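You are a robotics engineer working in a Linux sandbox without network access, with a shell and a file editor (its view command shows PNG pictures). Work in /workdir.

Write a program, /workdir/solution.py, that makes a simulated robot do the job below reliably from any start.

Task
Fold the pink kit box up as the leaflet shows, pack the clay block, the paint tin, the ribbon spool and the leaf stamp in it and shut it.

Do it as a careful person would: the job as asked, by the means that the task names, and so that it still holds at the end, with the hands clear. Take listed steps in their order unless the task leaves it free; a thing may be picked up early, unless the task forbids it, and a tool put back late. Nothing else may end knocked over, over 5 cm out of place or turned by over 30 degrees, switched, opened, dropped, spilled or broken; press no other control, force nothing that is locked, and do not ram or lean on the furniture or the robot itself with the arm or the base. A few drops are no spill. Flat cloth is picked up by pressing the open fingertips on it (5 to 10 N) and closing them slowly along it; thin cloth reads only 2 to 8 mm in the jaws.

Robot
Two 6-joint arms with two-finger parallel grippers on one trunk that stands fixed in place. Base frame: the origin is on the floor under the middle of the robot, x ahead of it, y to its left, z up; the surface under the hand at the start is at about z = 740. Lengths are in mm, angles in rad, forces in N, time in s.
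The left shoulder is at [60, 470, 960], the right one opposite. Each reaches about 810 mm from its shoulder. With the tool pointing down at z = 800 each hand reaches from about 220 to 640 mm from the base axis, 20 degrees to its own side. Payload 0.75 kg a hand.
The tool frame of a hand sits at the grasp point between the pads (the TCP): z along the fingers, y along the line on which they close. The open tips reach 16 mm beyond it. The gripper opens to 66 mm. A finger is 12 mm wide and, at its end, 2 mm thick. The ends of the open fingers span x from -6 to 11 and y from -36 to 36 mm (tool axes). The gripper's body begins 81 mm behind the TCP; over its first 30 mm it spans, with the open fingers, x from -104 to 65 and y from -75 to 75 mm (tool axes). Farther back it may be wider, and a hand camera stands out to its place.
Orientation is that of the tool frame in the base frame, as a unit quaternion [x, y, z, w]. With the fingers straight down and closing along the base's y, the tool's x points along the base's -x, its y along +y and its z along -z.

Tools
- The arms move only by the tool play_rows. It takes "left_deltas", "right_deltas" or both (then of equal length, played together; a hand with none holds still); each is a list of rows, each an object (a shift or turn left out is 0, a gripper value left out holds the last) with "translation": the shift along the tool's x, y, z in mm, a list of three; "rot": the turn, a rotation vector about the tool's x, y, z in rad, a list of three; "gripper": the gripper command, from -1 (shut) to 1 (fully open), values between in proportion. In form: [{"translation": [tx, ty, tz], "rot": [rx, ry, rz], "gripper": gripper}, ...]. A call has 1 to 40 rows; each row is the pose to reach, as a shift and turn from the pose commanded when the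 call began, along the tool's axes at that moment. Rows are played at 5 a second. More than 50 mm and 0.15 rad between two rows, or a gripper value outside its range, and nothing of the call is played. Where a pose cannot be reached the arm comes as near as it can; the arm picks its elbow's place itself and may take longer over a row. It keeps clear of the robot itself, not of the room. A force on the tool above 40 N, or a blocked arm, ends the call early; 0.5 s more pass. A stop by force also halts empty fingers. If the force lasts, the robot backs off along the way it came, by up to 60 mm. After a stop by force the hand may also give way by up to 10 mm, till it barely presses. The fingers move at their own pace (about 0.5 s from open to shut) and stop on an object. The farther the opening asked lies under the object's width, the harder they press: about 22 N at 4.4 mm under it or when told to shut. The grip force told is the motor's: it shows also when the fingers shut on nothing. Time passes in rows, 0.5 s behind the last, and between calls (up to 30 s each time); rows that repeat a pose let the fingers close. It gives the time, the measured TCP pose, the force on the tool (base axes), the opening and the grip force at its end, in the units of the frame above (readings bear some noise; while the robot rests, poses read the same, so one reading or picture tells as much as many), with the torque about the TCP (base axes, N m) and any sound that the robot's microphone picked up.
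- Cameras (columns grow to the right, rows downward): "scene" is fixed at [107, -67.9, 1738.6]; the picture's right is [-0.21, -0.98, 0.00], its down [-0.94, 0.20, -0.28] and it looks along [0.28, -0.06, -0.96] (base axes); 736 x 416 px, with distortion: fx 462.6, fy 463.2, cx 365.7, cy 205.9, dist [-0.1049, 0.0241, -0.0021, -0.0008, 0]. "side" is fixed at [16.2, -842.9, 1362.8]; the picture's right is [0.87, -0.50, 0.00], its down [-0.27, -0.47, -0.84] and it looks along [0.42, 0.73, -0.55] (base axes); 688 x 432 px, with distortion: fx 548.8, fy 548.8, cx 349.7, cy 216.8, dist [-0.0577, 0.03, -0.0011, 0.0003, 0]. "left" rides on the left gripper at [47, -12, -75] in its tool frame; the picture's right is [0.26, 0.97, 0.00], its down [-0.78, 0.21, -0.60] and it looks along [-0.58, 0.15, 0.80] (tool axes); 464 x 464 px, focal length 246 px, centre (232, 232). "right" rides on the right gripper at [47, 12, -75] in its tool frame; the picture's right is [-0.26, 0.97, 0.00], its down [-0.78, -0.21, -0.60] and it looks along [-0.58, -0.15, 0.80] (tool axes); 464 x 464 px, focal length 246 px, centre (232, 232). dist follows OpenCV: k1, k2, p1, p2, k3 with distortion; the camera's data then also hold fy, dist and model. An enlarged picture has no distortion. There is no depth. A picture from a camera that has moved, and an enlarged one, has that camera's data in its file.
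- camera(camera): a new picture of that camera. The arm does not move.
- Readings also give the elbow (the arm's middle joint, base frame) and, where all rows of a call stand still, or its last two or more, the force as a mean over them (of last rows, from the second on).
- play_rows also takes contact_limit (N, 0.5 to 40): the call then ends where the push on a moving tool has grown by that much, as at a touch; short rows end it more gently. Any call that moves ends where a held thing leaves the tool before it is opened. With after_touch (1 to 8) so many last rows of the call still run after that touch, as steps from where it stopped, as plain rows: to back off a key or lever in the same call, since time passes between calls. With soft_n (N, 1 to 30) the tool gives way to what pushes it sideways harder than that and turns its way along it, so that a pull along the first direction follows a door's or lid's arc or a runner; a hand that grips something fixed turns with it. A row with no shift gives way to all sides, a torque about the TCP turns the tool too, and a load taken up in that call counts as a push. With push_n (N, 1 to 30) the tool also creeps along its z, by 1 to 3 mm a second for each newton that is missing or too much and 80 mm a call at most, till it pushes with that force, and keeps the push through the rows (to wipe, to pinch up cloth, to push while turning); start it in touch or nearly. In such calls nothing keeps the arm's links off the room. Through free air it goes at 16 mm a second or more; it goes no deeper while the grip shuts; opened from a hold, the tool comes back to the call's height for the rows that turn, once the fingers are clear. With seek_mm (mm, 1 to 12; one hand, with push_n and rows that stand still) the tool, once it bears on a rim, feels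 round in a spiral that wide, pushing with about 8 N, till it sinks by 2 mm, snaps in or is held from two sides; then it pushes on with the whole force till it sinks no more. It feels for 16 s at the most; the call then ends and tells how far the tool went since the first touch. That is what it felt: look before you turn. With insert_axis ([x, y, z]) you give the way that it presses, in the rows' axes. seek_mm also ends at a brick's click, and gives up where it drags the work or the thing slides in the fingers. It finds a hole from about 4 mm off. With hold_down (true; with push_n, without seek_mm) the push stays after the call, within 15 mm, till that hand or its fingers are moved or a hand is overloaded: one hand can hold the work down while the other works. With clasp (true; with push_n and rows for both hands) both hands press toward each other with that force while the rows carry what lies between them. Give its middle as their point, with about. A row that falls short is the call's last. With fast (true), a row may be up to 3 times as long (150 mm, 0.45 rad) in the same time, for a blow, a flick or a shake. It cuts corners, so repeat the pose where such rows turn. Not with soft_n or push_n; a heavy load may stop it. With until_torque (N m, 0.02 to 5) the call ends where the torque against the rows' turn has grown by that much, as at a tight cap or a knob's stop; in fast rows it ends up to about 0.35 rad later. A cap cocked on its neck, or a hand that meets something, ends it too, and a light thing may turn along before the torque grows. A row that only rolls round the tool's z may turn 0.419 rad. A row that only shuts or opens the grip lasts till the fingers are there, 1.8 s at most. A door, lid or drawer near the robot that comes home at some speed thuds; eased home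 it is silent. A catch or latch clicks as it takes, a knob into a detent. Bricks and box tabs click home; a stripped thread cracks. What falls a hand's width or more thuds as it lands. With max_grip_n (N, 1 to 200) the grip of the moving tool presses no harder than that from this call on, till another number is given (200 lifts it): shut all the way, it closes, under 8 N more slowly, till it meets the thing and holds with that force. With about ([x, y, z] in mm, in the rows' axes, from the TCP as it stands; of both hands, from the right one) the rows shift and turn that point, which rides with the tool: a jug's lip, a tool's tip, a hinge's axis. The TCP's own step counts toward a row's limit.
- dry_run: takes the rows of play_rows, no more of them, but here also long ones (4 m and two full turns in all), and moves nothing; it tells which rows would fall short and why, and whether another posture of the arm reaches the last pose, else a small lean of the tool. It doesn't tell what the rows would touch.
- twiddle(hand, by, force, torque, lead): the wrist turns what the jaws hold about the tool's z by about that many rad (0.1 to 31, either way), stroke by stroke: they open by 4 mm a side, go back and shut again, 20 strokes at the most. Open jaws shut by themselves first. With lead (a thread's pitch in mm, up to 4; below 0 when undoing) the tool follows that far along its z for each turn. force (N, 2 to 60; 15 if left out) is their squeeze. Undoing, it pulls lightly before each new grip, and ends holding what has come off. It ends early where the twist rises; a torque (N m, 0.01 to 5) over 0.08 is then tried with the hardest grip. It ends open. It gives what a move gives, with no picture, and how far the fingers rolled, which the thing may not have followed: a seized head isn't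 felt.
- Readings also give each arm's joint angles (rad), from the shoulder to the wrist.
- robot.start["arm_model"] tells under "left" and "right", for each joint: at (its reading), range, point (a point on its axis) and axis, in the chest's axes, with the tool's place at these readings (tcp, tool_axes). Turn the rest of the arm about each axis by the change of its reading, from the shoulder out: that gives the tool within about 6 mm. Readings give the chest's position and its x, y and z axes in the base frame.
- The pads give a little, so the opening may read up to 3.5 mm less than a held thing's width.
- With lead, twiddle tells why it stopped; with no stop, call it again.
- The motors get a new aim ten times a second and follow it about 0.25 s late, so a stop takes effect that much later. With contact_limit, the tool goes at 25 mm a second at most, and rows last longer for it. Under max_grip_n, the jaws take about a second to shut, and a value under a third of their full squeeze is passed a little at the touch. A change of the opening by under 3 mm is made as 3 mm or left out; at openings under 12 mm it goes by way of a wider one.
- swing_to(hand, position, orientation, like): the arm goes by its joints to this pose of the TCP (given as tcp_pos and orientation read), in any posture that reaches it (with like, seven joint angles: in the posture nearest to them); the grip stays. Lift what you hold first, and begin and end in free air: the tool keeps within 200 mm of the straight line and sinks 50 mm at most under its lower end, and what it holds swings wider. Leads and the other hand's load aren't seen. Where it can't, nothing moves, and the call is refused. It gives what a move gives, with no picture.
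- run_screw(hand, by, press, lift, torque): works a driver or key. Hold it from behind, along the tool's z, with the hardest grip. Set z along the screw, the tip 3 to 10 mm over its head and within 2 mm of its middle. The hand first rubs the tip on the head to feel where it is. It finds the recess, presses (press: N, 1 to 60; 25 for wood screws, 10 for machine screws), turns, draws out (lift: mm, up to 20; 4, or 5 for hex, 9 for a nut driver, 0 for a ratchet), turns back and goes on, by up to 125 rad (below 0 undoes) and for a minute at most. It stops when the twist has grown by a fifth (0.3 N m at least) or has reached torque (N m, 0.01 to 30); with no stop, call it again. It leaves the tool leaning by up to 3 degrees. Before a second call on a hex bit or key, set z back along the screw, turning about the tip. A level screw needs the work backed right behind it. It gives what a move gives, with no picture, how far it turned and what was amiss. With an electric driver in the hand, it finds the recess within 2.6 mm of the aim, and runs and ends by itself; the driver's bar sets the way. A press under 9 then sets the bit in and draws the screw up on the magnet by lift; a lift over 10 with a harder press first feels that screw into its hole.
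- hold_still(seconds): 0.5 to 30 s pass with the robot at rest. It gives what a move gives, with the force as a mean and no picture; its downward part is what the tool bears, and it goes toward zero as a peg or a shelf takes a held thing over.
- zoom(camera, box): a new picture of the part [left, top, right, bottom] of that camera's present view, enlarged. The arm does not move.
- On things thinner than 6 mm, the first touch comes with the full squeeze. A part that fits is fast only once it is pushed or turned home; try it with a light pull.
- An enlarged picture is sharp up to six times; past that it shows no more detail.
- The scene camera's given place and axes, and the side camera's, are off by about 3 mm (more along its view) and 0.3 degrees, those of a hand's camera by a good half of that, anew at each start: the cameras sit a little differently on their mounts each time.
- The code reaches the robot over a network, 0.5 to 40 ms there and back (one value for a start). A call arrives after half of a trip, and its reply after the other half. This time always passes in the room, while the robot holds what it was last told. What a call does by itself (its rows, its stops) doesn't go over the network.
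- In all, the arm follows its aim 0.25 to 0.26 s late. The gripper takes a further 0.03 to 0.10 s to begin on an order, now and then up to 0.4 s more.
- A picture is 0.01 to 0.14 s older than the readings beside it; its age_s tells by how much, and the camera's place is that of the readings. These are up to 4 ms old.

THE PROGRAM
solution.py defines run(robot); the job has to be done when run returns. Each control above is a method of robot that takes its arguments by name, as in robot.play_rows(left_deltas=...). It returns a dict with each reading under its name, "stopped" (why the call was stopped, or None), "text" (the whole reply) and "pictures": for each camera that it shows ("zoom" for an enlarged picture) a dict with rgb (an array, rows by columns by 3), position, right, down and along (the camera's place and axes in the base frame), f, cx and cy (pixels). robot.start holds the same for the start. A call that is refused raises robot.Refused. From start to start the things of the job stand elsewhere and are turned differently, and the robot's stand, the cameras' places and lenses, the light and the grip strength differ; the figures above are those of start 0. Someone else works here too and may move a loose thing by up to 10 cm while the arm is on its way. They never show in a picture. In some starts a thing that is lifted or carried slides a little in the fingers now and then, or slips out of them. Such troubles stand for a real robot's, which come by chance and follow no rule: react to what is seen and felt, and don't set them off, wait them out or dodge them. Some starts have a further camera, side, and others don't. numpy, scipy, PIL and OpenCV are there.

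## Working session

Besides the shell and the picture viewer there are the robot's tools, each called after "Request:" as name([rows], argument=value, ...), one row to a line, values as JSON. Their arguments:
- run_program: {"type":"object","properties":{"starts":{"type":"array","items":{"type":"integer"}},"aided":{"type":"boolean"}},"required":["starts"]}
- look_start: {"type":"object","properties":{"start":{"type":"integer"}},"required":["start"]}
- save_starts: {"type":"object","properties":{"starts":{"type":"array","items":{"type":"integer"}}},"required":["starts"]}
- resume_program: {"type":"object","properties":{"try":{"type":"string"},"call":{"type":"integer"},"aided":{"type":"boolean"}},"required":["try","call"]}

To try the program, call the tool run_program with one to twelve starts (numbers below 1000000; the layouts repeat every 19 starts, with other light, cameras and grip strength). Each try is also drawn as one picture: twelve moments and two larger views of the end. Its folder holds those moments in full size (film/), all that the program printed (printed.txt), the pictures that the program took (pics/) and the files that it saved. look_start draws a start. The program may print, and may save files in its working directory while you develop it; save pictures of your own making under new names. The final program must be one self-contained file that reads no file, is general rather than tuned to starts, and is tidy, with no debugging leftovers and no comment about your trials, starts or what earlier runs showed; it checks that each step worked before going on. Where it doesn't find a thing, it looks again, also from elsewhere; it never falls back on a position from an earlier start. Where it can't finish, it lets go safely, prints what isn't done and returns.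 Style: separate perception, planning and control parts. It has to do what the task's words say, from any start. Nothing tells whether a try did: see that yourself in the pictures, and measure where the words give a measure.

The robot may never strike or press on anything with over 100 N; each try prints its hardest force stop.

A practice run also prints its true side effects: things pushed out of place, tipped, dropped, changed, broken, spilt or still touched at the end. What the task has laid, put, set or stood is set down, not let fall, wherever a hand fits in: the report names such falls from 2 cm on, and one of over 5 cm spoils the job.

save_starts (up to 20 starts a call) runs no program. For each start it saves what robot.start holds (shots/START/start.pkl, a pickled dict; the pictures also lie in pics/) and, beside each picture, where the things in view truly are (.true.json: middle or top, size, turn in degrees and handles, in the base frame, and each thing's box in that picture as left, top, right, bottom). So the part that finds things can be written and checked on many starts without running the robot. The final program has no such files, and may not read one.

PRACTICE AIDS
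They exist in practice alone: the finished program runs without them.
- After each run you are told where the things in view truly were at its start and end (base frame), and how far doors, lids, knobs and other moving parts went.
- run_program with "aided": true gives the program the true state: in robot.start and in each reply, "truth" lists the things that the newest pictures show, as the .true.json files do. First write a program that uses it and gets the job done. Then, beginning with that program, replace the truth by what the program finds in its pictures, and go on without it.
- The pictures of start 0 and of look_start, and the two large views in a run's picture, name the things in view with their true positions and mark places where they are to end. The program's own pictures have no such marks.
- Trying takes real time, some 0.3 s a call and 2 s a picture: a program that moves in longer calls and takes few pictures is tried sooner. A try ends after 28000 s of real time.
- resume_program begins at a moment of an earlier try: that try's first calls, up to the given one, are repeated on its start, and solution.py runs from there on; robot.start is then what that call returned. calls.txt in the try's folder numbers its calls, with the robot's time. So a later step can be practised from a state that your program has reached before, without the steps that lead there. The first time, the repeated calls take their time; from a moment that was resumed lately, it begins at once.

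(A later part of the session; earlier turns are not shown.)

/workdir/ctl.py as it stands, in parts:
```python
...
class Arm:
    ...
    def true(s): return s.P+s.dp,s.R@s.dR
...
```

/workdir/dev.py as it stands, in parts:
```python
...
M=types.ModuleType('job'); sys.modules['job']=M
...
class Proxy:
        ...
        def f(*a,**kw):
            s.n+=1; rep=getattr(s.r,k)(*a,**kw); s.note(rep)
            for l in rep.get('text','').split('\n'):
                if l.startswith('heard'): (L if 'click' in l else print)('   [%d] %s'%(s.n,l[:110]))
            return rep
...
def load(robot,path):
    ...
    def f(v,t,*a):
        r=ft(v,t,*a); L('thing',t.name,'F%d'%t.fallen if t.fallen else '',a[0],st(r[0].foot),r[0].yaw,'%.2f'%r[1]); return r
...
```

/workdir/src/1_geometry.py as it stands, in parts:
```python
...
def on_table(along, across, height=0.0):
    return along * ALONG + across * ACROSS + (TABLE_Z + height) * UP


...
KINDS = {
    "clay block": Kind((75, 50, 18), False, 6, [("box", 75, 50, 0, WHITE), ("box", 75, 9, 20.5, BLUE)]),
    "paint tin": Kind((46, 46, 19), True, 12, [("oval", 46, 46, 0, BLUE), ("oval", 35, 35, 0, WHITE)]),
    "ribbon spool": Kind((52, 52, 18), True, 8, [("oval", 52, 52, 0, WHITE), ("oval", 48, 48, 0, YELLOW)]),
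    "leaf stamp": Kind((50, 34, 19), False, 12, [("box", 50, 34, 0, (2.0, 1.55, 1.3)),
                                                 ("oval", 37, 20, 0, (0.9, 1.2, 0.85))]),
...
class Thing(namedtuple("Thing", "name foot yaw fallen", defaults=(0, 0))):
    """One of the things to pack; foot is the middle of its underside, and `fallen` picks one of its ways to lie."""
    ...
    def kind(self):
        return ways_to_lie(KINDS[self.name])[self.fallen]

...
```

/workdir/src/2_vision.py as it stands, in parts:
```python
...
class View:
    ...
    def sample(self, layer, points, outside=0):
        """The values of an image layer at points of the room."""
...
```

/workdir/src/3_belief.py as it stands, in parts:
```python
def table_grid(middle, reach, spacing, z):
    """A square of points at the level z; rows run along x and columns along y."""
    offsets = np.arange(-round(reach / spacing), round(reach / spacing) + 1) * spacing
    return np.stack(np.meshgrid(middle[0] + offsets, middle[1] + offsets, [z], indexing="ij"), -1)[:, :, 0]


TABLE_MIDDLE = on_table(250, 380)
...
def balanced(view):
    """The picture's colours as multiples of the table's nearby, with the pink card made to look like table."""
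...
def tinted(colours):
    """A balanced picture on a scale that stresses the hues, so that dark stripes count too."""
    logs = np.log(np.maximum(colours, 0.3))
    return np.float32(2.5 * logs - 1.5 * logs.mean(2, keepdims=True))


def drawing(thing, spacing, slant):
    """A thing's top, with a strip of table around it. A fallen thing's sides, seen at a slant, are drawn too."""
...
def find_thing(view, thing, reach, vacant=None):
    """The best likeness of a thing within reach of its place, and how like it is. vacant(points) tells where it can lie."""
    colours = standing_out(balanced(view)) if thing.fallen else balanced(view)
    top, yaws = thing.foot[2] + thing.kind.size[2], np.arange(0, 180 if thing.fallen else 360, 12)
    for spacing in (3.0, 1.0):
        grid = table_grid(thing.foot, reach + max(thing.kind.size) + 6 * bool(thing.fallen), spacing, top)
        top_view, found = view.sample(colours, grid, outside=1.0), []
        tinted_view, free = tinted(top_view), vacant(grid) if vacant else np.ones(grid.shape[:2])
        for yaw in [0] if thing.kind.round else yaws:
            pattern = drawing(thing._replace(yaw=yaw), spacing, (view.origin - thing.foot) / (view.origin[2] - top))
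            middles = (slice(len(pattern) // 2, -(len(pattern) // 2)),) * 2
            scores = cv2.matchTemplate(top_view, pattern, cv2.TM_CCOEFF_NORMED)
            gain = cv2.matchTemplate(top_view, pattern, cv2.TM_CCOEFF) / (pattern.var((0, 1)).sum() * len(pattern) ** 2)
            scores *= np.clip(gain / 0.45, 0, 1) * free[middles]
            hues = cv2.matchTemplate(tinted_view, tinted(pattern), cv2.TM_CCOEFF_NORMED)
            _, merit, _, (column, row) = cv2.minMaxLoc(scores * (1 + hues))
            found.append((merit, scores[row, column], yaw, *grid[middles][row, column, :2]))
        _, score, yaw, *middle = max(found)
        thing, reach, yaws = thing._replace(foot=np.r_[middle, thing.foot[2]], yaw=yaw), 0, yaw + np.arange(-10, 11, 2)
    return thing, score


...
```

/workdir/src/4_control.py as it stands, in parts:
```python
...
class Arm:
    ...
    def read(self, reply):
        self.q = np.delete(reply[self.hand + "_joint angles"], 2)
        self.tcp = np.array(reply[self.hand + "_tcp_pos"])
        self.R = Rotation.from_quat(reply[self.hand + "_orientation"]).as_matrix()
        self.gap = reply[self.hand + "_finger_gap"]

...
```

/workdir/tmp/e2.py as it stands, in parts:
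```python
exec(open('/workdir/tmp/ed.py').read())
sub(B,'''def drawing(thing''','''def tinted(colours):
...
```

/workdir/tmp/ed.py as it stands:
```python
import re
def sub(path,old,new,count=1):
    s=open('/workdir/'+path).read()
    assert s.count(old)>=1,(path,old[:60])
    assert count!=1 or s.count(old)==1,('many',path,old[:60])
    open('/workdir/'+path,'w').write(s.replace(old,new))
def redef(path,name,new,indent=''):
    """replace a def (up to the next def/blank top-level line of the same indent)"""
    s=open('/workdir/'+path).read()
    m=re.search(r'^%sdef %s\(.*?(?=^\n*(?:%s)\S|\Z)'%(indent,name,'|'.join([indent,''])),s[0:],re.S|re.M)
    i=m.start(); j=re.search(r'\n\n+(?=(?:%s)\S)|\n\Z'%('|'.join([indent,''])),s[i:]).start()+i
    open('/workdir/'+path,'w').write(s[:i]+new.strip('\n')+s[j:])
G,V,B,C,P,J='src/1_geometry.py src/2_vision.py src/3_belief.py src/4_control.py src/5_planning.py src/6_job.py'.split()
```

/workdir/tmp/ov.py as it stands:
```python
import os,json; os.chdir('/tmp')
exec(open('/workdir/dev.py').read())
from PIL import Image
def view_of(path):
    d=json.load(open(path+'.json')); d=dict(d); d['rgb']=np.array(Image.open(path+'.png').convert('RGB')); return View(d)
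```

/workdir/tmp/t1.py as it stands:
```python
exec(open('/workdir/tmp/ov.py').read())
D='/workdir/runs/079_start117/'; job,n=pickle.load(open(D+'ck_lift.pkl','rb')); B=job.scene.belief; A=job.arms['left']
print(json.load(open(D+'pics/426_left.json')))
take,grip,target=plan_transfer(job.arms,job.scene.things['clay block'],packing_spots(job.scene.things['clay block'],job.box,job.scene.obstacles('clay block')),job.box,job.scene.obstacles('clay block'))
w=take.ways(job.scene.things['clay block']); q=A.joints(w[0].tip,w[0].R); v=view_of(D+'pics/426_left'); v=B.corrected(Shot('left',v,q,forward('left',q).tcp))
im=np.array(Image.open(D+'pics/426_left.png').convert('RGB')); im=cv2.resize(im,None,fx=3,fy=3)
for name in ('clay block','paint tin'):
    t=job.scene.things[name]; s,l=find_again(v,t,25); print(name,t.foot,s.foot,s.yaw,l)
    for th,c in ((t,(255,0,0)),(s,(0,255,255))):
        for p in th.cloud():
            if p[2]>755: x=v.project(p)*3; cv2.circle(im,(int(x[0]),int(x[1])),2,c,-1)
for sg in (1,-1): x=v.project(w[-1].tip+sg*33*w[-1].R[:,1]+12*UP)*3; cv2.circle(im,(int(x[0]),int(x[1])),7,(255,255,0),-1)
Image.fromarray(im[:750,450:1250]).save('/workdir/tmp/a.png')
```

```bash
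cd /workdir && cat dev.py; python3 -c "
import json
d=json.load(open('shots/0/pics/000_scene.true.json'))
print(str(d)[:1500])"
```

```text
"""development harness: runs stages of the job from src/, with checkpoints and comparisons with the truth"""
import glob,pickle,copy,os,sys,time,traceback,types
M=types.ModuleType('job'); sys.modules['job']=M
exec(compile(''.join(open(f).read() for f in sorted(glob.glob('/workdir/src/[1-9]*.py'))),'ALL','exec'),M.__dict__)
globals().update({k:v for k,v in M.__dict__.items() if not k.startswith('__')})
np.set_printoptions(precision=1,suppress=True,linewidth=220)
TN={'side-':'left side','side+':'right side','front ear-':'left front ear','front ear+':'right front ear','back ear-':'left back ear','back ear+':'right back ear','front':'front wall','top':'wall top','inner':'inner wall','back':'back wall','lid':'lid','wing-':'left lid wing','wing+':'right lid wing','flap':'lid flap'}
class Proxy:
    def __init__(s,r,n=0): s.r=r; s.n=n; s.start=r.start; s.Refused=r.Refused; s.truth={}; s.time=0; s.note(r.start); s.log=open('log.txt','a')
    def note(s,rep):
        for t in rep.get('truth') or []: s.truth[t['name']]=t
        s.time=rep.get('time',s.time); s.last=rep
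    def __getattr__(s,k):
        def f(*a,**kw):
            s.n+=1; rep=getattr(s.r,k)(*a,**kw); s.note(rep)
            for l in rep.get('text','').split('\n'):
                if l.startswith('heard'): (L if 'click' in l else print)('   [%d] %s'%(s.n,l[:110]))
            return rep
        return f
def L(*a): print(*a,file=open('log.txt','a'))
def st(p): return np.array([p@ALONG,p@ACROSS])
def tr(r,k): return r.truth.get('pink kit box '+TN.get(k,'-'),{}).get('now',np.nan)
SEEN={}
def state(job,tag=''):
    r=job.rig.robot; b=job.box; t=r.truth.get('pink kit box'); e=''
    if t: e='err %s'%np.r_[b.origin[:2]-t['centre'][:2],(b.yaw+90-t['yaw']+180)%360-180]
    (L if QUIET else print)(tag,'#%d t=%.0f'%(r.n,r.time),'box',st(b.origin),'%.1f'%b.yaw,e,' '.join('%s=%.0f/%.0f'%(k.replace(' ear','E'),a,tr(r,k)) for k,a in b.angles.items() if (abs(a)>1 or abs(tr(r,k))>2) and (abs(a-SEEN.get(k,(0,0))[0])>2 or abs(tr(r,k)-SEEN.get(k,(0,0))[1])>2)))
    SEEN.update({k:(a,tr(r,k)) for k,a in b.angles.items()})
def save(job,name):
    r=job.rig.robot; job.rig.robot=None; pickle.dump((job,r.n),open(f'ck_{name}.pkl','wb')); job.rig.robot=r
def load(robot,path):
    job,n=pickle.load(open(path,'rb')); job.rig.robot=Proxy(robot,n); job.rig.__dict__.setdefault('clicks',0)
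    if 'scene' not in job.__dict__:
        job.scene=M.Scene(); job.scene.belief,job.scene.loose,job.scene.leaflet=job.belief,job.things,job.leaflet; job.back_raised=False
    if 'things' in job.scene.__dict__:
        job.scene.loose,job.scene.packed={},{}
        for t in job.scene.__dict__.pop('things').values(): job.scene.note(t)
    job.__dict__.setdefault('pressed',False); job.scene.__dict__.setdefault("most_twist",60); job.scene.__dict__.setdefault("edge",145)
    for a in job.arms.values(): a.__dict__.setdefault('command',a.loaded+a.lead)
    SEEN.update({k:(a,np.nan) for k,a in job.box.angles.items()}); return job
NOW=[]
def dump(b,shots,g):
    if not NOW or len(g)<2 or os.environ.get('PAR'): return
    r=NOW[0]; sh=[]
    for s in shots:
        v=copy.copy(s.view); v.smooth=None; v.rgb=cv2.imencode('.png',v.rgb)[1]; v.pink,v.green=np.packbits(v.pink),np.packbits(v.green); sh.append(s._replace(view=v))
    pickle.dump((b,sh,g,{k:tr(r,k) for k in TN}),open('ch_%03d.pkl'%r.n,'wb'))
def hook():
    obs=M.Belief.observe; ch=M.Belief.choose; inside=[]
    def observe(s,shot):
        f=obs(s,shot); L('  try' if inside else 'look',shot.camera,f.matched,round(f.share,2),'sur %.1f'%f.surprise,*(['m',int(misfit(s.corrected(shot),s.box))] if inside else [f.values[:3],np.degrees(f.values[3:6])]),f.values[6:],'' if f.good else 'POOR'); return f
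    M.Belief.observe=observe
    def choose(s,shots,g,*a):
        dump(s,shots,g); inside.append(1); r=ch(s,shots,g,*a); inside.pop(); L('chose',r,len(g),{k:round(s.box.angles[k]) for x in g for k in x}); return r
    M.Belief.choose=choose
    sh=M.Scene.shows
    def shows(s,shot,folds):
        v=s.belief.corrected(shot); b=s.box; r=sh(s,shot,folds)
        L('shows',r,{k:round(a) for k,a in folds.items()},[int(misfit(v,b.bent({n:b.angles[n]+p*(a-b.angles[n]) for n,a in folds.items()}))) for p in (0,.15,.3,.6,.8,1,1.2)]); return r
    M.Scene.shows=shows
    play=M.Rig.play
    def p(s,paths,**k):
        try: play(s,paths,**k)
        except M.Trouble as e: L('T STOP',str(e)[:150]); raise
        finally: L('#%d'%s.robot.n,*['%s n=%d tip %s z%.1f miss %s gap %.1f'%(h,len(r),st(s.arms[h].tip),s.arms[h].tip[2]-740,s.arms[h].tip-s.arms[h].goal.tip,s.arms[h].gap)+' F%.0f,%.0f,%.0f g%.0f'%(*(np.array(s.robot.last.get(h+'_wrist_force',[0,0,0]))@s.arms[h].belief.box.R),s.robot.last.get(h+'_gripper_force',0)) for h,r in paths.items()],'B%s'%np.r_[st(np.array(s.robot.truth['pink kit box']['centre'],float)),s.robot.truth['pink kit box']['yaw']] if s.robot.truth else '',' '.join('%s=%.0f'%(k.replace(' ear','E'),tr(s.robot,k)) for k in TN if abs(tr(s.robot,k))>2))
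    M.Rig.play=p
    bp=M.best_pair
    def b(f,s):
        L('plans',len(f),len(s)); r=bp(f,s); L('pair',*[(x.hand,getattr(x.ways,'keywords',None)) for x in r]); return r
    M.best_pair=b
    bt=M.plan_transfer
    def t(arms,thing,*a):
        r=bt(arms,thing,*a); L('transfer',thing.name,st(thing.foot),'->',st(r[2].foot),r[0].hand,tuple(r[1]),'%.0f'%(r[2].yaw-thing.yaw)); return r
    M.plan_transfer=t
    ft=M.find_thing
    def f(v,t,*a):
        r=ft(v,t,*a); L('thing',t.name,'F%d'%t.fallen if t.fallen else '',a[0],st(r[0].foot),r[0].yaw,'%.2f'%r[1]); return r
    M.find_thing=f
hook()
NAMES='side- side+ fear- fear+ front roll bear- bear+ wall flat wing+ wing- flap lift pack shut press'.split()
QUIET=[]
def stages(robot,names,ck=None):
    """names: 'begin', step names or ranges 'a..b' of NAMES, or functions(job)"""
    job=load(robot,ck) if ck else M.Job(Proxy(robot)); todo=[]; NOW[:]=[job.rig.robot]
    for n in names: todo+=NAMES[NAMES.index(n.split('..')[0]):NAMES.index(n.split('..')[1])+1] if isinstance(n,str) and '..' in n else [n]
    steps=dict(zip(NAMES,job.steps()))
    try:
        for n in todo:
            t0=time.process_time(); L('STAGE',n)
            if n in steps: job.carry_out(steps[n])
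            elif isinstance(n,str): getattr(job,n)()
            else: n(job); n=n.__name__
            state(job,n+' cpu%.0f'%(time.process_time()-t0)); save(job,n)
        if QUIET: print('finished')
    except Exception as e:
        del QUIET[:]; print(e if isinstance(e,M.Trouble) else traceback.format_exc()[-700:]); state(job,'FAILED in %s'%n)
    return job
def why(job,strokes,subject,room):
    for s in strokes:
        ways=s.ways(subject); k=getattr(s.ways,'keywords',{})
        try: rows=[Row(job.arms[s.hand].joints(w.tip,w.R),w.gap,NO_FORCE) for w in ways]
        except Trouble: continue
        q=np.array([r.q for r in rows]); sl=np.minimum(q-JOINT_LOW,JOINT_HIGH-q); i,j=np.unravel_index(sl.argmin(),sl.shape)
        c,r=job.arms[s.hand].spheres(rows); f=FINGERS
        parts=dict(chest=np.maximum(c[...,0]-CHEST,c[...,2]-880)-15-r,wall=WALL-8-c@ALONG-r,fing=room.for_fingers.query(c[:,:f])[0]-r[:,:f],body=room.for_body.query(c[:,f:])[0]-r[:,f:]-6,table=c[:,f:,2]-740-r[:,f:]-6)
        print(s.hand,{a:b for a,b in k.items() if a not in('size','name','last')},'slack %.2f way%d q%d'%(sl.min(),i,j+1),' '.join('%s %.0f@%d,%d'%(n,p.min(),*np.unravel_index(p.argmin(),p.shape)) for n,p in parts.items() if p.min()<20))
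def trace(job,names,chunk=1):
    """from now on strokes run in short calls and are logged"""
    r=job.rig.robot; stroke=M.Rig.stroke.__wrapped__ if hasattr(M.Rig.stroke,'__wrapped__') else M.Rig.stroke; play=M.Rig.play; ctx={}
    def s(rig,hand,ways,holder_=None,shows=None):
        holder=holder_ or OTHER[hand]
        ctx.update(hand=hand,holder=holder,box=job.box,c0=np.array(r.truth['pink kit box']['centre']),h0=rig.arms[holder].tip,y0=r.truth['pink kit box']['yaw'])
        def p(rig,paths,**k):
            for i in range(0,len(paths[hand]),chunk):
                play(rig,{h:x[i:i+chunk] for h,x in paths.items()},**k); A=rig.arms[hand]; b=ctx['box']; t=r.truth['pink kit box']
                I=lambda v:','.join('%d'%round(x) for x in v); L('T at',I(b.local(A.tip)),'push',I(A.goal.push@b.R),'lag',I((A.goal.tip-A.tip)@b.R),'gap %.0f/%.0f'%(A.aim.gap,A.gap),'|',' '.join('%.0f'%tr(r,n) for n in names),'| box',I((t['centre']-ctx['c0'])@b.R),'%.0f'%(t['yaw']-ctx['y0']),'F %.0f %.0f'%tuple(np.linalg.norm(r.last[h+'_wrist_force']) for h in (hand,holder)))
                if ctx.get('joints') or getattr(M,'JOINTS',0): L('J q',np.round(1000*A.q).astype(int),'err',np.round(1000*(A.q-A.aim.q)).astype(int),'load',np.round(1000*(A.loaded-A.aim.q)).astype(int),'lead',np.round(1000*A.lead).astype(int),'F',np.array(r.last[hand+'_wrist_force'])@b.R)
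        M.Rig.play=p
        try: stroke(rig,hand,ways,holder_,shows)
        finally: M.Rig.play=play
    s.__wrapped__=stroke; M.Rig.stroke=s
def untrace(job): M.Rig.stroke=M.Rig.stroke.__wrapped__
def sync(job):
    """a replay may have gone otherwise than the first run: take new bearings"""
    for h in HANDS: job.arms[h].read(job.rig.robot.start); job.arms[h].lose_track(); job.rig.regain_track(h)
    job.survey()
def show(job,tag):
    r=job.rig.robot; job.rig.shoot('scene'); T=r.truth; z=lambda n:T['pink kit box '+n]['centre'][2]
    L('T',tag,'t=%.0f'%r.time,'lid z',z('lid'),'flap z',z('lid flap'),*['%s=%.1f'%(n,tr(r,n)) for n in ('back','lid','flap','wing-','wing+','back ear+','back ear-')])
{'time_s': 0.0, 'things': [{'name': 'pink kit box', 'centre': [307.0, -155.0, 741.0], 'size': [173.0, 183.0, 3.0], 'yaw': 125.0, 'tilt': 0, 'foot_top_z': [740.0, 743.0], 'box': [329, 186, 444, 298]}, {'name': 'clay block', 'centre': [428.0, 95.0, 749.0], 'size': [75.0, 50.0, 18.0], 'yaw': -58.0, 'tilt': 0, 'foot_top_z': [740.0, 758.0], 'box': [250, 203, 285, 231]}, {'name': 'pink kit box inside', 'top': [306.0, -156.0, 743.0], 'size': [146.0, 146.0], 'yaw': 125.0}, {'name': 'paint tin', 'centre': [523.0, 59.0, 749.0], 'size': [46.0, 46.0, 19.0], 'yaw': -125.0, 'tilt': 0, 'foot_top_z': [740.0, 759.0], 'box': [271, 158, 284, 177]}, {'name': 'ribbon spool', 'centre': [555.0, -169.0, 749.0], 'size': [52.0, 52.0, 18.0], 'yaw': -138.0, 'tilt': 0, 'foot_top_z': [740.0, 758.0], 'box': [358, 125, 380, 149]}, {'name': 'leaf stamp', 'centre': [591.0, -82.0, 749.0], 'size': [50.0, 34.0, 19.0], 'yaw': -108.0, 'tilt': 0, 'foot_top_z': [740.0, 759.0], 'box': [318, 121, 341, 139]}, {'name': 'pink kit box right front ear', 'centre': [339.0, 3.0, 741.0], 'handles': [[360.0, 13.0, 741.0]], 'moves':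 'turns', 'axis': [0.58, -0.82, 0.0], 'pivot': [315.0, -13.0, 741.0], 'now': -0.0, 'shut_open': [90.0, 0.0], 'box': [300, 226, 329, 258]}, {'name': 'pink kit box wall top', 'centre': [424.0, -72.0, 741.0], 'moves': 'turns', 'axis': [0.58, -0.82, 0.0], 'pivot': [421.0, -74.0, 741.0], 'now': -0.0, 'shut_open': [90.0, 0.0], 'box': [312, 172, 366, 226]}, {'name': 'pink kit box inner wall', 'centre': [446.
```

```bash
cd /workdir && cat > tmp/t4.py <<'E'
exec(open('/workdir/tmp/ov.py').read())
import re
from multiprocessing import Pool
K=M.KINDS; base=K['clay block']
VAR={'old':base.patches,
 'text':base.patches+[("box",54,11,5,(1.5,1.35,1.7))],
 'text2':[("box",75,50,0,WHITE),("box",75,10,20,(0.7,0.75,1.45)),("box",54,11,5,(1.4,1.25,1.6))]}
cases=[]
for D in sorted(glob.glob('/workdir/runs/07[49]_start*/')):
    n=0
    for l in open(D+'log.txt'):
        m=re.match(r'#(\d+) (left|right)',l)
        if m: n,h=int(m[1]),m[2]
        m=re.match(r'thing clay block +25 \[ *([-\d.]+) +([-\d.]+) *\] (\S+)',l)
        if m and os.path.exists(D+'pics/%03d_%s.png'%(n+1,h)): cases.append((D+'pics/%03d_%s'%(n+1,h),float(m[1]),float(m[2])))
def one(c):
    p,s,t=c; v=view_of(p); col=balanced(v); out=[]
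    for k,pa in VAR.items():
        K['clay block']=base._replace(patches=pa)
        th,sc=find_thing(v,Thing('clay block',on_table(s,t)),40)
        grid=table_grid(th.foot,95,3.0,758); tv=v.sample(col,grid,outside=1.0); ms=[]
        for a in (0,180):
            pt=drawing(th._replace(yaw=th.yaw+a),3.0,np.zeros(3)); ms.append((cv2.matchTemplate(tv,pt,cv2.TM_CCOEFF_NORMED)*(1+cv2.matchTemplate(tinted(tv),tinted(pt),cv2.TM_CCOEFF_NORMED))).max())
        out.append('%s y%3d %.2f m%.2f/%.2f'%(k,th.yaw%360,sc,*ms))
    return p[14:]+' '+' | '.join(out)
with Pool(2) as P:
    for r in P.map(one,cases): print(r)
E
time python3 tmp/t4.py 2>&1 | cut -c1-150 | head -60
```

```text
074_start109/pics/357_left old y358 0.00 m0.00/0.00 | text y358 0.00 m0.00/0.00 | text2 y358 0.00 m0.00/0.00
real	0m1.944s
user	0m1.851s
sys	0m0.170s
```

```bash
cd /workdir && grep -n -B2 "thing clay block *25" runs/079_start117/log.txt | head -8 | cut -c1-160; ls runs/079_start117/pics | tail -30 | tr '\n' ' '; tail -25 runs/079_start117/calls.txt | head -12 | cut -c1-100
```

```text
45-transfer clay block [356.1 251.3] -> [548. 206.] left (90, 0, 0, 1) -60
46-#26 left n=9 tip [355.3 250.7] z80.2 miss [-1.  -0.1  2.2] gap 65.9 F4,10,0 g0 B[ 99.  295.6 154. ] 
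47:thing clay block  25 [355.4 252. ] 316 0.80
--
737-transfer clay block [542.3 196.1] -> [294.6 260.9] left (270, 0, -10, 1) 75
738-#386 left n=17 tip [542.8 197. ] z80.8 miss [ 1.  -0.3  1.8] gap 65.9 F-1,9,1 g0 B[281.4 295.6 151. ] side-=89 side+=89 frontE-=90 frontE+=90 backE-=93 back
739:thing clay block  25 [543.8 196.1] 76 0.74
--
504_left.json 504_left.png 510_left.json 510_left.png 512_scene.json 512_scene.png 514_left.json 514_left.png 518_left.json 518_left.png 520_scene.json 520_scene.png 522_left.json 522_left.png 528_left.json 528_left.png 530_scene.json 530_scene.png 532_left.json 532_left.png 536_left.json 536_left.png 538_scene.json 538_scene.png 540_left.json 540_left.png 546_left.json 546_left.png 548_scene.json 548_scene.png 485 1150.3 s play_rows
486 1156.5 s play_rows
487 1158.1 s play_rows
488 1160.1 s play_rows
489 1160.1 s camera
490 1164.2 s play_rows
491 1164.2 s camera
492 1169.5 s play_rows
493 1169.5 s camera
494 1171.0 s play_rows
495 1172.2 s play_rows
496 1173.9 s play_rows
```

```bash
cd /workdir && cat >> tmp/ov.py <<'E'
def pic_of(D):
    calls=[int(l.split()[0]) for l in open(D+'calls.txt') if l.split()[3:4]==['camera']]
    return dict(zip(calls,sorted(f[:-4] for f in glob.glob(D+'pics/*.png') if not os.path.basename(f).startswith('000'))))
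E
python3 - <<'E'
exec(open('/workdir/tmp/ed.py').read())
sub('tmp/t4.py',"    n=0\n","    n=0; P=pic_of(D)\n")
sub('tmp/t4.py',"if m and os.path.exists(D+'pics/%03d_%s.png'%(n+1,h)): cases.append((D+'pics/%03d_%s'%(n+1,h),","if m and n+1 in P: cases.append((P[n+1],")
E
time python3 tmp/t4.py 2>&1 | cut -c1-150 | head -70
```

```text
074_start100/pics/034_left old y320 0.84 m1.51/1.36 | text y320 0.80 m1.44/1.27 | text2 y320 0.79 m1.43/1.25
074_start100/pics/384_left old y350 0.84 m1.53/1.37 | text y350 0.80 m1.46/1.29 | text2 y350 0.80 m1.46/1.27
074_start101/pics/033_left old y316 0.82 m1.47/1.28 | text y316 0.81 m1.44/1.19 | text2 y316 0.81 m1.44/1.14
074_start101/pics/362_left old y258 0.84 m1.57/1.41 | text y258 0.79 m1.44/1.32 | text2 y258 0.77 m1.41/1.29
074_start102/pics/034_left old y346 0.83 m1.52/1.36 | text y346 0.78 m1.40/1.29 | text2 y344 0.76 m1.37/1.27
074_start102/pics/364_left old y 10 0.85 m1.57/1.36 | text y 10 0.82 m1.52/1.23 | text2 y 10 0.82 m1.52/1.23
074_start103/pics/034_left old y286 0.91 m1.72/1.56 | text y286 0.86 m1.59/1.46 | text2 y286 0.84 m1.55/1.43
074_start104/pics/034_left old y330 0.82 m1.51/1.29 | text y328 0.80 m1.46/1.21 | text2 y328 0.80 m1.45/1.15
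074_start104/pics/375_left old y268 0.87 m1.61/1.43 | text y270 0.83 m1.51/1.32 | text2 y270 0.82 m1.50/1.31
074_start105/pics/034_left old y298 0.84 m1.51/1.27 | text y298 0.82 m1.48/1.20 | text2 y298 0.82 m1.48/1.17
074_start105/pics/385_left old y270 0.87 m1.65/1.45 | text y270 0.83 m1.56/1.39 | text2 y268 0.82 m1.52/1.34
074_start106/pics/031_left old y318 0.83 m1.50/1.33 | text y318 0.80 m1.44/1.25 | text2 y318 0.80 m1.44/1.19
074_start106/pics/431_left old y350 0.81 m1.50/1.33 | text y350 0.78 m1.41/1.22 | text2 y350 0.77 m1.40/1.25
074_start107/pics/034_left old y274 0.90 m1.69/1.52 | text y274 0.84 m1.57/1.42 | text2 y274 0.83 m1.52/1.37
074_start107/pics/378_left old y  4 0.87 m1.59/1.39 | text y  4 0.83 m1.52/1.28 | text2 y  4 0.83 m1.51/1.27
074_start108/pics/034_left old y312 0.86 m1.60/1.40 | text y312 0.83 m1.52/1.30 | text2 y312 0.83 m1.54/1.24
074_start108/pics/395_left old y342 0.86 m1.60/1.43 | text y342 0.84 m1.56/1.35 | text2 y342 0.84 m1.53/1.36
074_start108/pics/407_left old y340 0.86 m1.59/1.42 | text y340 0.83 m1.53/1.32 | text2 y340 0.83 m1.54/1.33
074_start109/pics/034_left old y326 0.85 m1.57/1.36 | text y326 0.82 m1.51/1.29 | text2 y326 0.82 m1.48/1.21
074_start109/pics/363_left old y268 0.87 m1.64/1.46 | text y268 0.83 m1.56/1.44 | text2 y268 0.81 m1.50/1.38
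074_start109/pics/393_left old y210 0.90 m1.70/1.48 | text y210 0.89 m1.67/1.32 | text2 y210 0.88 m1.63/1.30
079_start110/pics/034_left old y326 0.77 m1.34/1.16 | text y326 0.74 m1.29/1.11 | text2 y326 0.73 m1.31/1.09
079_start110/pics/410_left old y266 0.83 m1.52/1.34 | text y266 0.79 m1.43/1.26 | text2 y266 0.78 m1.42/1.26
079_start111/pics/049_left old y302 0.92 m1.77/1.58 | text y302 0.85 m1.60/1.49 | text2 y302 0.84 m1.57/1.48
079_start111/pics/384_left old y  4 0.85 m1.58/1.40 | text y  4 0.81 m1.48/1.31 | text2 y  2 0.80 m1.44/1.29
079_start112/pics/034_left old y322 0.84 m1.55/1.34 | text y322 0.81 m1.49/1.25 | text2 y322 0.80 m1.47/1.20
079_start112/pics/412_left old y232 0.76 m1.33/1.15 | text y232 0.78 m1.36/1.00 | text2 y232 0.79 m1.40/0.97
079_start113/pics/034_left old y308 0.76 m1.31/1.12 | text y308 0.75 m1.28/1.04 | text2 y308 0.75 m1.29/1.00
079_start114/pics/034_left old y302 0.81 m1.46/1.24 | text y302 0.80 m1.44/1.17 | text2 y302 0.79 m1.44/1.14
079_start114/pics/403_left old y182 0.82 m1.43/1.40 | text y180 0.82 m1.43/1.22 | text2 y182 0.82 m1.44/1.16
079_start114/pics/411_left old y182 0.81 m1.43/1.43 | text y182 0.80 m1.40/1.28 | text2 y182 0.80 m1.40/1.19
079_start114/pics/419_left old y  2 0.83 m1.41/1.37 | text y182 0.78 m1.36/1.26 | text2 y182 0.78 m1.36/1.21
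079_start114/pics/427_left old y  2 0.82 m1.40/1.34 | text y182 0.76 m1.32/1.27 | text2 y182 0.76 m1.31/1.17
079_start114/pics/435_left old y  2 0.82 m1.38/1.31 | text y182 0.75 m1.27/1.24 | text2 y182 0.75 m1.27/1.20
079_start115/pics/034_left old y284 0.84 m1.55/1.35 | text y284 0.81 m1.48/1.25 | text2 y284 0.81 m1.48/1.26
079_start115/pics/385_left old y194 0.85 m1.57/1.45 | text y194 0.82 m1.50/1.31 | text2 y194 0.82 m1.48/1.27
079_start116/pics/034_left old y306 0.83 m1.50/1.30 | text y306 0.79 m1.43/1.23 | text2 y306 0.79 m1.42/1.20
079_start116/pics/408_left old y336 0.86 m1.58/1.40 | text y336 0.82 m1.51/1.34 | text2 y336 0.82 m1.49/1.33
079_start117/pics/034_left old y316 0.81 m1.44/1.25 | text y316 0.78 m1.41/1.19 | text2 y316 0.78 m1.38/1.11
079_start117/pics/426_left old y 76 0.74 m1.15/1.09 | text y256 0.66 m1.09/1.04 | text2 y256 0.65 m1.07/1.04
079_start117/pics/434_left old y 76 0.69 m1.06/1.01 | text y256 0.62 m1.01/0.99 | text2 y256 0.61 m0.99/0.97
079_start117/pics/442_left old y 76 0.67 m0.99/0.97 | text y 76 0.66 m0.97/0.92 | text2 y 76 0.66 m0.96/0.93
079_start117/pics/452_left old y254 0.72 m1.21/1.19 | text y256 0.70 m1.18/1.12 | text2 y256 0.69 m1.17/1.09
079_start117/pics/460_left old y 76 0.69 m1.05/1.00 | text y256 0.61 m1.00/0.96 | text2 y256 0.61 m0.98/0.96
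079_start117/pics/468_left old y 76 0.67 m0.99/0.97 | text y 76 0.66 m0.96/0.93 | text2 y 76 0.67 m0.96/0.93
079_start117/pics/478_left old y256 0.72 m1.23/1.20 | text y256 0.70 m1.19/1.11 | text2 y256 0.69 m1.18/1.12
079_start117/pics/486_left old y 76 0.67 m0.97/0.96 | text y 76 0.65 m0.95/0.91 | text2 y 76 0.66 m0.95/0.91
079_start117/pics/496_left old y256 0.73 m1.26/1.23 | text y256 0.71 m1.22/1.15 | text2 y256 0.70 m1.20/1.12
079_start117/pics/504_left old y 76 0.68 m0.99/0.97 | text y 76 0.67 m0.96/0.93 | text2 y 76 0.67 m0.97/0.92
079_start117/pics/514_left old y256 0.72 m1.23/1.18 | text y254 0.70 m1.18/1.10 | text2 y256 0.69 m1.17/1.11
079_start117/pics/522_left old y 76 0.66 m0.98/0.96 | text y 76 0.65 m0.95/0.91 | text2 y 74 0.66 m0.94/0.92
079_start117/pics/532_left old y254 0.73 m1.24/1.21 | text y254 0.71 m1.21/1.14 | text2 y254 0.70 m1.18/1.12
079_start117/pics/540_left old y 76 0.67 m0.98/0.94 | text y 76 0.66 m0.95/0.90 | text2 y 76 0.66 m0.96/0.93
079_start118/pics/034_left old y304 0.90 m1.72/1.53 | text y304 0.82 m1.54/1.42 | text2 y304 0.81 m1.51/1.40
079_start118/pics/387_left old y  4 0.86 m1.59/1.42 | text y  4 0.82 m1.50/1.27 | text2 y  4 0.82 m1.50/1.25
079_start119/pics/034_left old y320 0.86 m1.58/1.40 | text y320 0.82 m1.50/1.34 | text2 y320 0.82 m1.49/1.28
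079_start119/pics/388_left old y352 0.87 m1.62/1.45 | text y352 0.83 m1.54/1.36 | text2 y352 0.82 m1.52/1.35
real	0m32.592s
user	0m56.736s
sys	0m0.332s
```

```bash
cd /workdir && cat > tmp/t5.py <<'E'
s=open('/workdir/tmp/t4.py').read(); exec(s[:s.index('def one')])
lg=lambda c:np.log(np.maximum(c,0.3))
def blue(c): l=lg(c); return np.float32(l[...,2]-l[...,:2].mean(-1))
VAR={'tint':tinted,'sil':standing_out,'hue':lambda c:np.float32(lg(c)-lg(c).mean(2,keepdims=True)),'blue':blue}
def one(c):
    p,s,t=c; v=view_of(p); col=balanced(v); out=[]
    th,sc=find_thing(v,Thing('clay block',on_table(s,t)),40); y=th.yaw%360
    if 'start114' in p and y<90 or 'start117' in p and y<90: y+=180
    grid=table_grid(th.foot,95,3.0,758); tv=v.sample(col,grid,outside=1.0)
    for k,f in VAR.items():
        ms=[]
        for a in (0,180):
            pt=drawing(th._replace(yaw=y+a),3.0,np.zeros(3)); ms.append((cv2.matchTemplate(tv,pt,cv2.TM_CCOEFF_NORMED)*(1+cv2.matchTemplate(f(tv),f(pt),cv2.TM_CCOEFF_NORMED))).max())
        out.append(ms[0]/ms[1])
    return out
with Pool(2) as P: R=np.array(P.map(one,cases))
np.set_printoptions(precision=2); print(list(VAR)); print(np.percentile(R,[0,5,25,50,100],axis=0)); print([cases[i][0][14:] for i in R.argmin(0)])
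E
time python3 tmp/t5.py
```

```text
['tint', 'sil', 'hue', 'blue']
[[0.95 0.99 1.39 1.56]
 [0.95 1.   1.41 1.6 ]
 [1.02 1.07 1.5  1.69]
 [1.12 1.14 1.67 1.92]
 [1.19 1.21 1.95 2.38]]
['079_start117/pics/426_left', '079_start117/pics/426_left', '079_start114/pics/435_left', '079_start117/pics/434_left']
real	0m14.918s
user	0m24.945s
sys	0m0.369s
```

```bash
cd /workdir && python3 - <<'E'
exec(open('/workdir/tmp/ed.py').read())
redef(B,'tinted','''
def hues(colours):
    """A balanced picture without its brightness, in which dark stripes count as much as bright faces."""
    logs = np.log(np.maximum(colours, 0.3))
    return np.float32(logs - logs.mean(2, keepdims=True))
''')
sub(B,"tinted_view, free = tinted(top_view),","top_hues, free = hues(top_view),")
sub(B,"hues = cv2.matchTemplate(tinted_view, tinted(pattern), cv2.TM_CCOEFF_NORMED)","hue_scores = cv2.matchTemplate(top_hues, hues(pattern), cv2.TM_CCOEFF_NORMED)")
sub(B,"scores * (1 + hues))","scores * (1 + hue_scores))")
E
cat > tmp/t6.py <<'E'
exec(open('/workdir/tmp/ov.py').read())
from multiprocessing import Pool
def one(s):
    v=view_of('/workdir/shots/%d/pics/000_scene'%s); T={t['name']:t for t in json.load(open('/workdir/shots/%d/pics/000_scene.true.json'%s))['things']}
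    out=[]
    for n in KINDS:
        if n not in T: out.append('-'); continue
        th,sc=find_thing(v,Thing(n,TABLE_MIDDLE),400); d=th.foot[:2]-T[n]['centre'][:2]
        out.append('%4.0f,%3.0f y%4.0f %.2f'%(*d,0 if th.kind.round else (th.yaw-T[n]['yaw']+90)%(360 if n[0]=='c' else 180)-90,sc))
    return '%2d '%s+' | '.join(out)
with Pool(2) as P: print('\n'.join(P.map(one,range(19))))
E
time python3 tmp/t6.py; python3 tmp/t1.py | tail -2
```

```text
 0   -6, -7 y -12 0.68 |  -99,  2 y   0 0.69 |    0, -4 y   0 0.82 |    0, -4 y   0 0.89
 1   -3, 13 y  -1 0.68 |   -2,  3 y   0 0.92 |   -2,  2 y   0 0.82 |   -2,  2 y   1 0.89
 2   -8, -1 y  -1 0.95 |   -9,  0 y   0 0.92 |   -9,  0 y   0 0.80 |  -10,  0 y  -1 0.89
 3  -21,  9 y   2 0.65 |   -6, -5 y   0 0.92 |   -6, -5 y   0 0.79 |   -6, -5 y   0 0.87
 4    9,  1 y   0 0.85 |    7,  5 y   0 0.93 |    8,  5 y   0 0.83 |    8,  5 y  -1 0.89
 5   -7,  9 y   1 0.85 | -371,123 y   0 0.76 |   -5,  7 y   0 0.82 |   -6,  7 y   0 0.88
 6   -6,  0 y   1 0.94 |   -6,  0 y   0 0.92 |    2,  8 y   0 0.40 |   -6,  1 y   1 0.90
 7   26,-579 y 150 0.59 |   -4,  4 y   0 0.91 |   -3,  4 y   0 0.81 |   -3,  4 y   0 0.87
 8 -110,-555 y 204 0.53 |    3,  3 y   0 0.92 |    4,  3 y   0 0.80 |    4,  3 y   0 0.86
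 9   -1, -2 y   6 0.72 |    3, -4 y   0 0.91 |    3, -5 y   0 0.80 |    3, -3 y  -1 0.84
10   -5, -7 y  -2 0.74 |   -2, -6 y   0 0.48 |   -4, -6 y   0 0.83 |   -5, -5 y   0 0.88
11    2,  0 y   0 0.94 |    5,  4 y   0 0.60 |    4, -1 y   0 0.81 |    4,  0 y   0 0.88
12   -1,  3 y   1 0.94 |    1,  3 y   0 0.90 |    1,  3 y   0 0.82 |    0,  4 y   0 0.92
13   -6, -4 y   1 0.95 |   -5, -4 y   0 0.92 |   -4, -4 y   0 0.82 |   -5, -4 y   0 0.90
14   -4,  0 y   1 0.94 |   -3,  0 y   0 0.93 |   -3,  0 y   0 0.66 |   -3,  0 y   0 0.89
15 -182,-534 y 248 0.76 |    3, -2 y   0 0.92 |    4, -2 y   0 0.81 |    4, -1 y   1 0.89
16    0,  5 y   0 0.94 |    3,  6 y   0 0.70 |    2,  6 y   0 0.79 |    2,  4 y  -1 0.87
17   -2,  3 y   1 0.69 |    1,  1 y   0 0.92 |    0,  2 y   0 0.82 |    0,  2 y   0 0.89
18    6,  9 y  -1 0.93 |    7,  8 y   0 0.91 |    6,  6 y   0 0.79 |    6,  7 y  -1 0.89
clay block [522.2 244.8 740. ] [532.2 243.8 740. ] 256 0.66348183
paint tin [582.1 211.9 740. ] [583.1 210.9 740. ] 0 0.92184985
real	0m39.693s
user	1m12.925s
sys	0m0.297s
```

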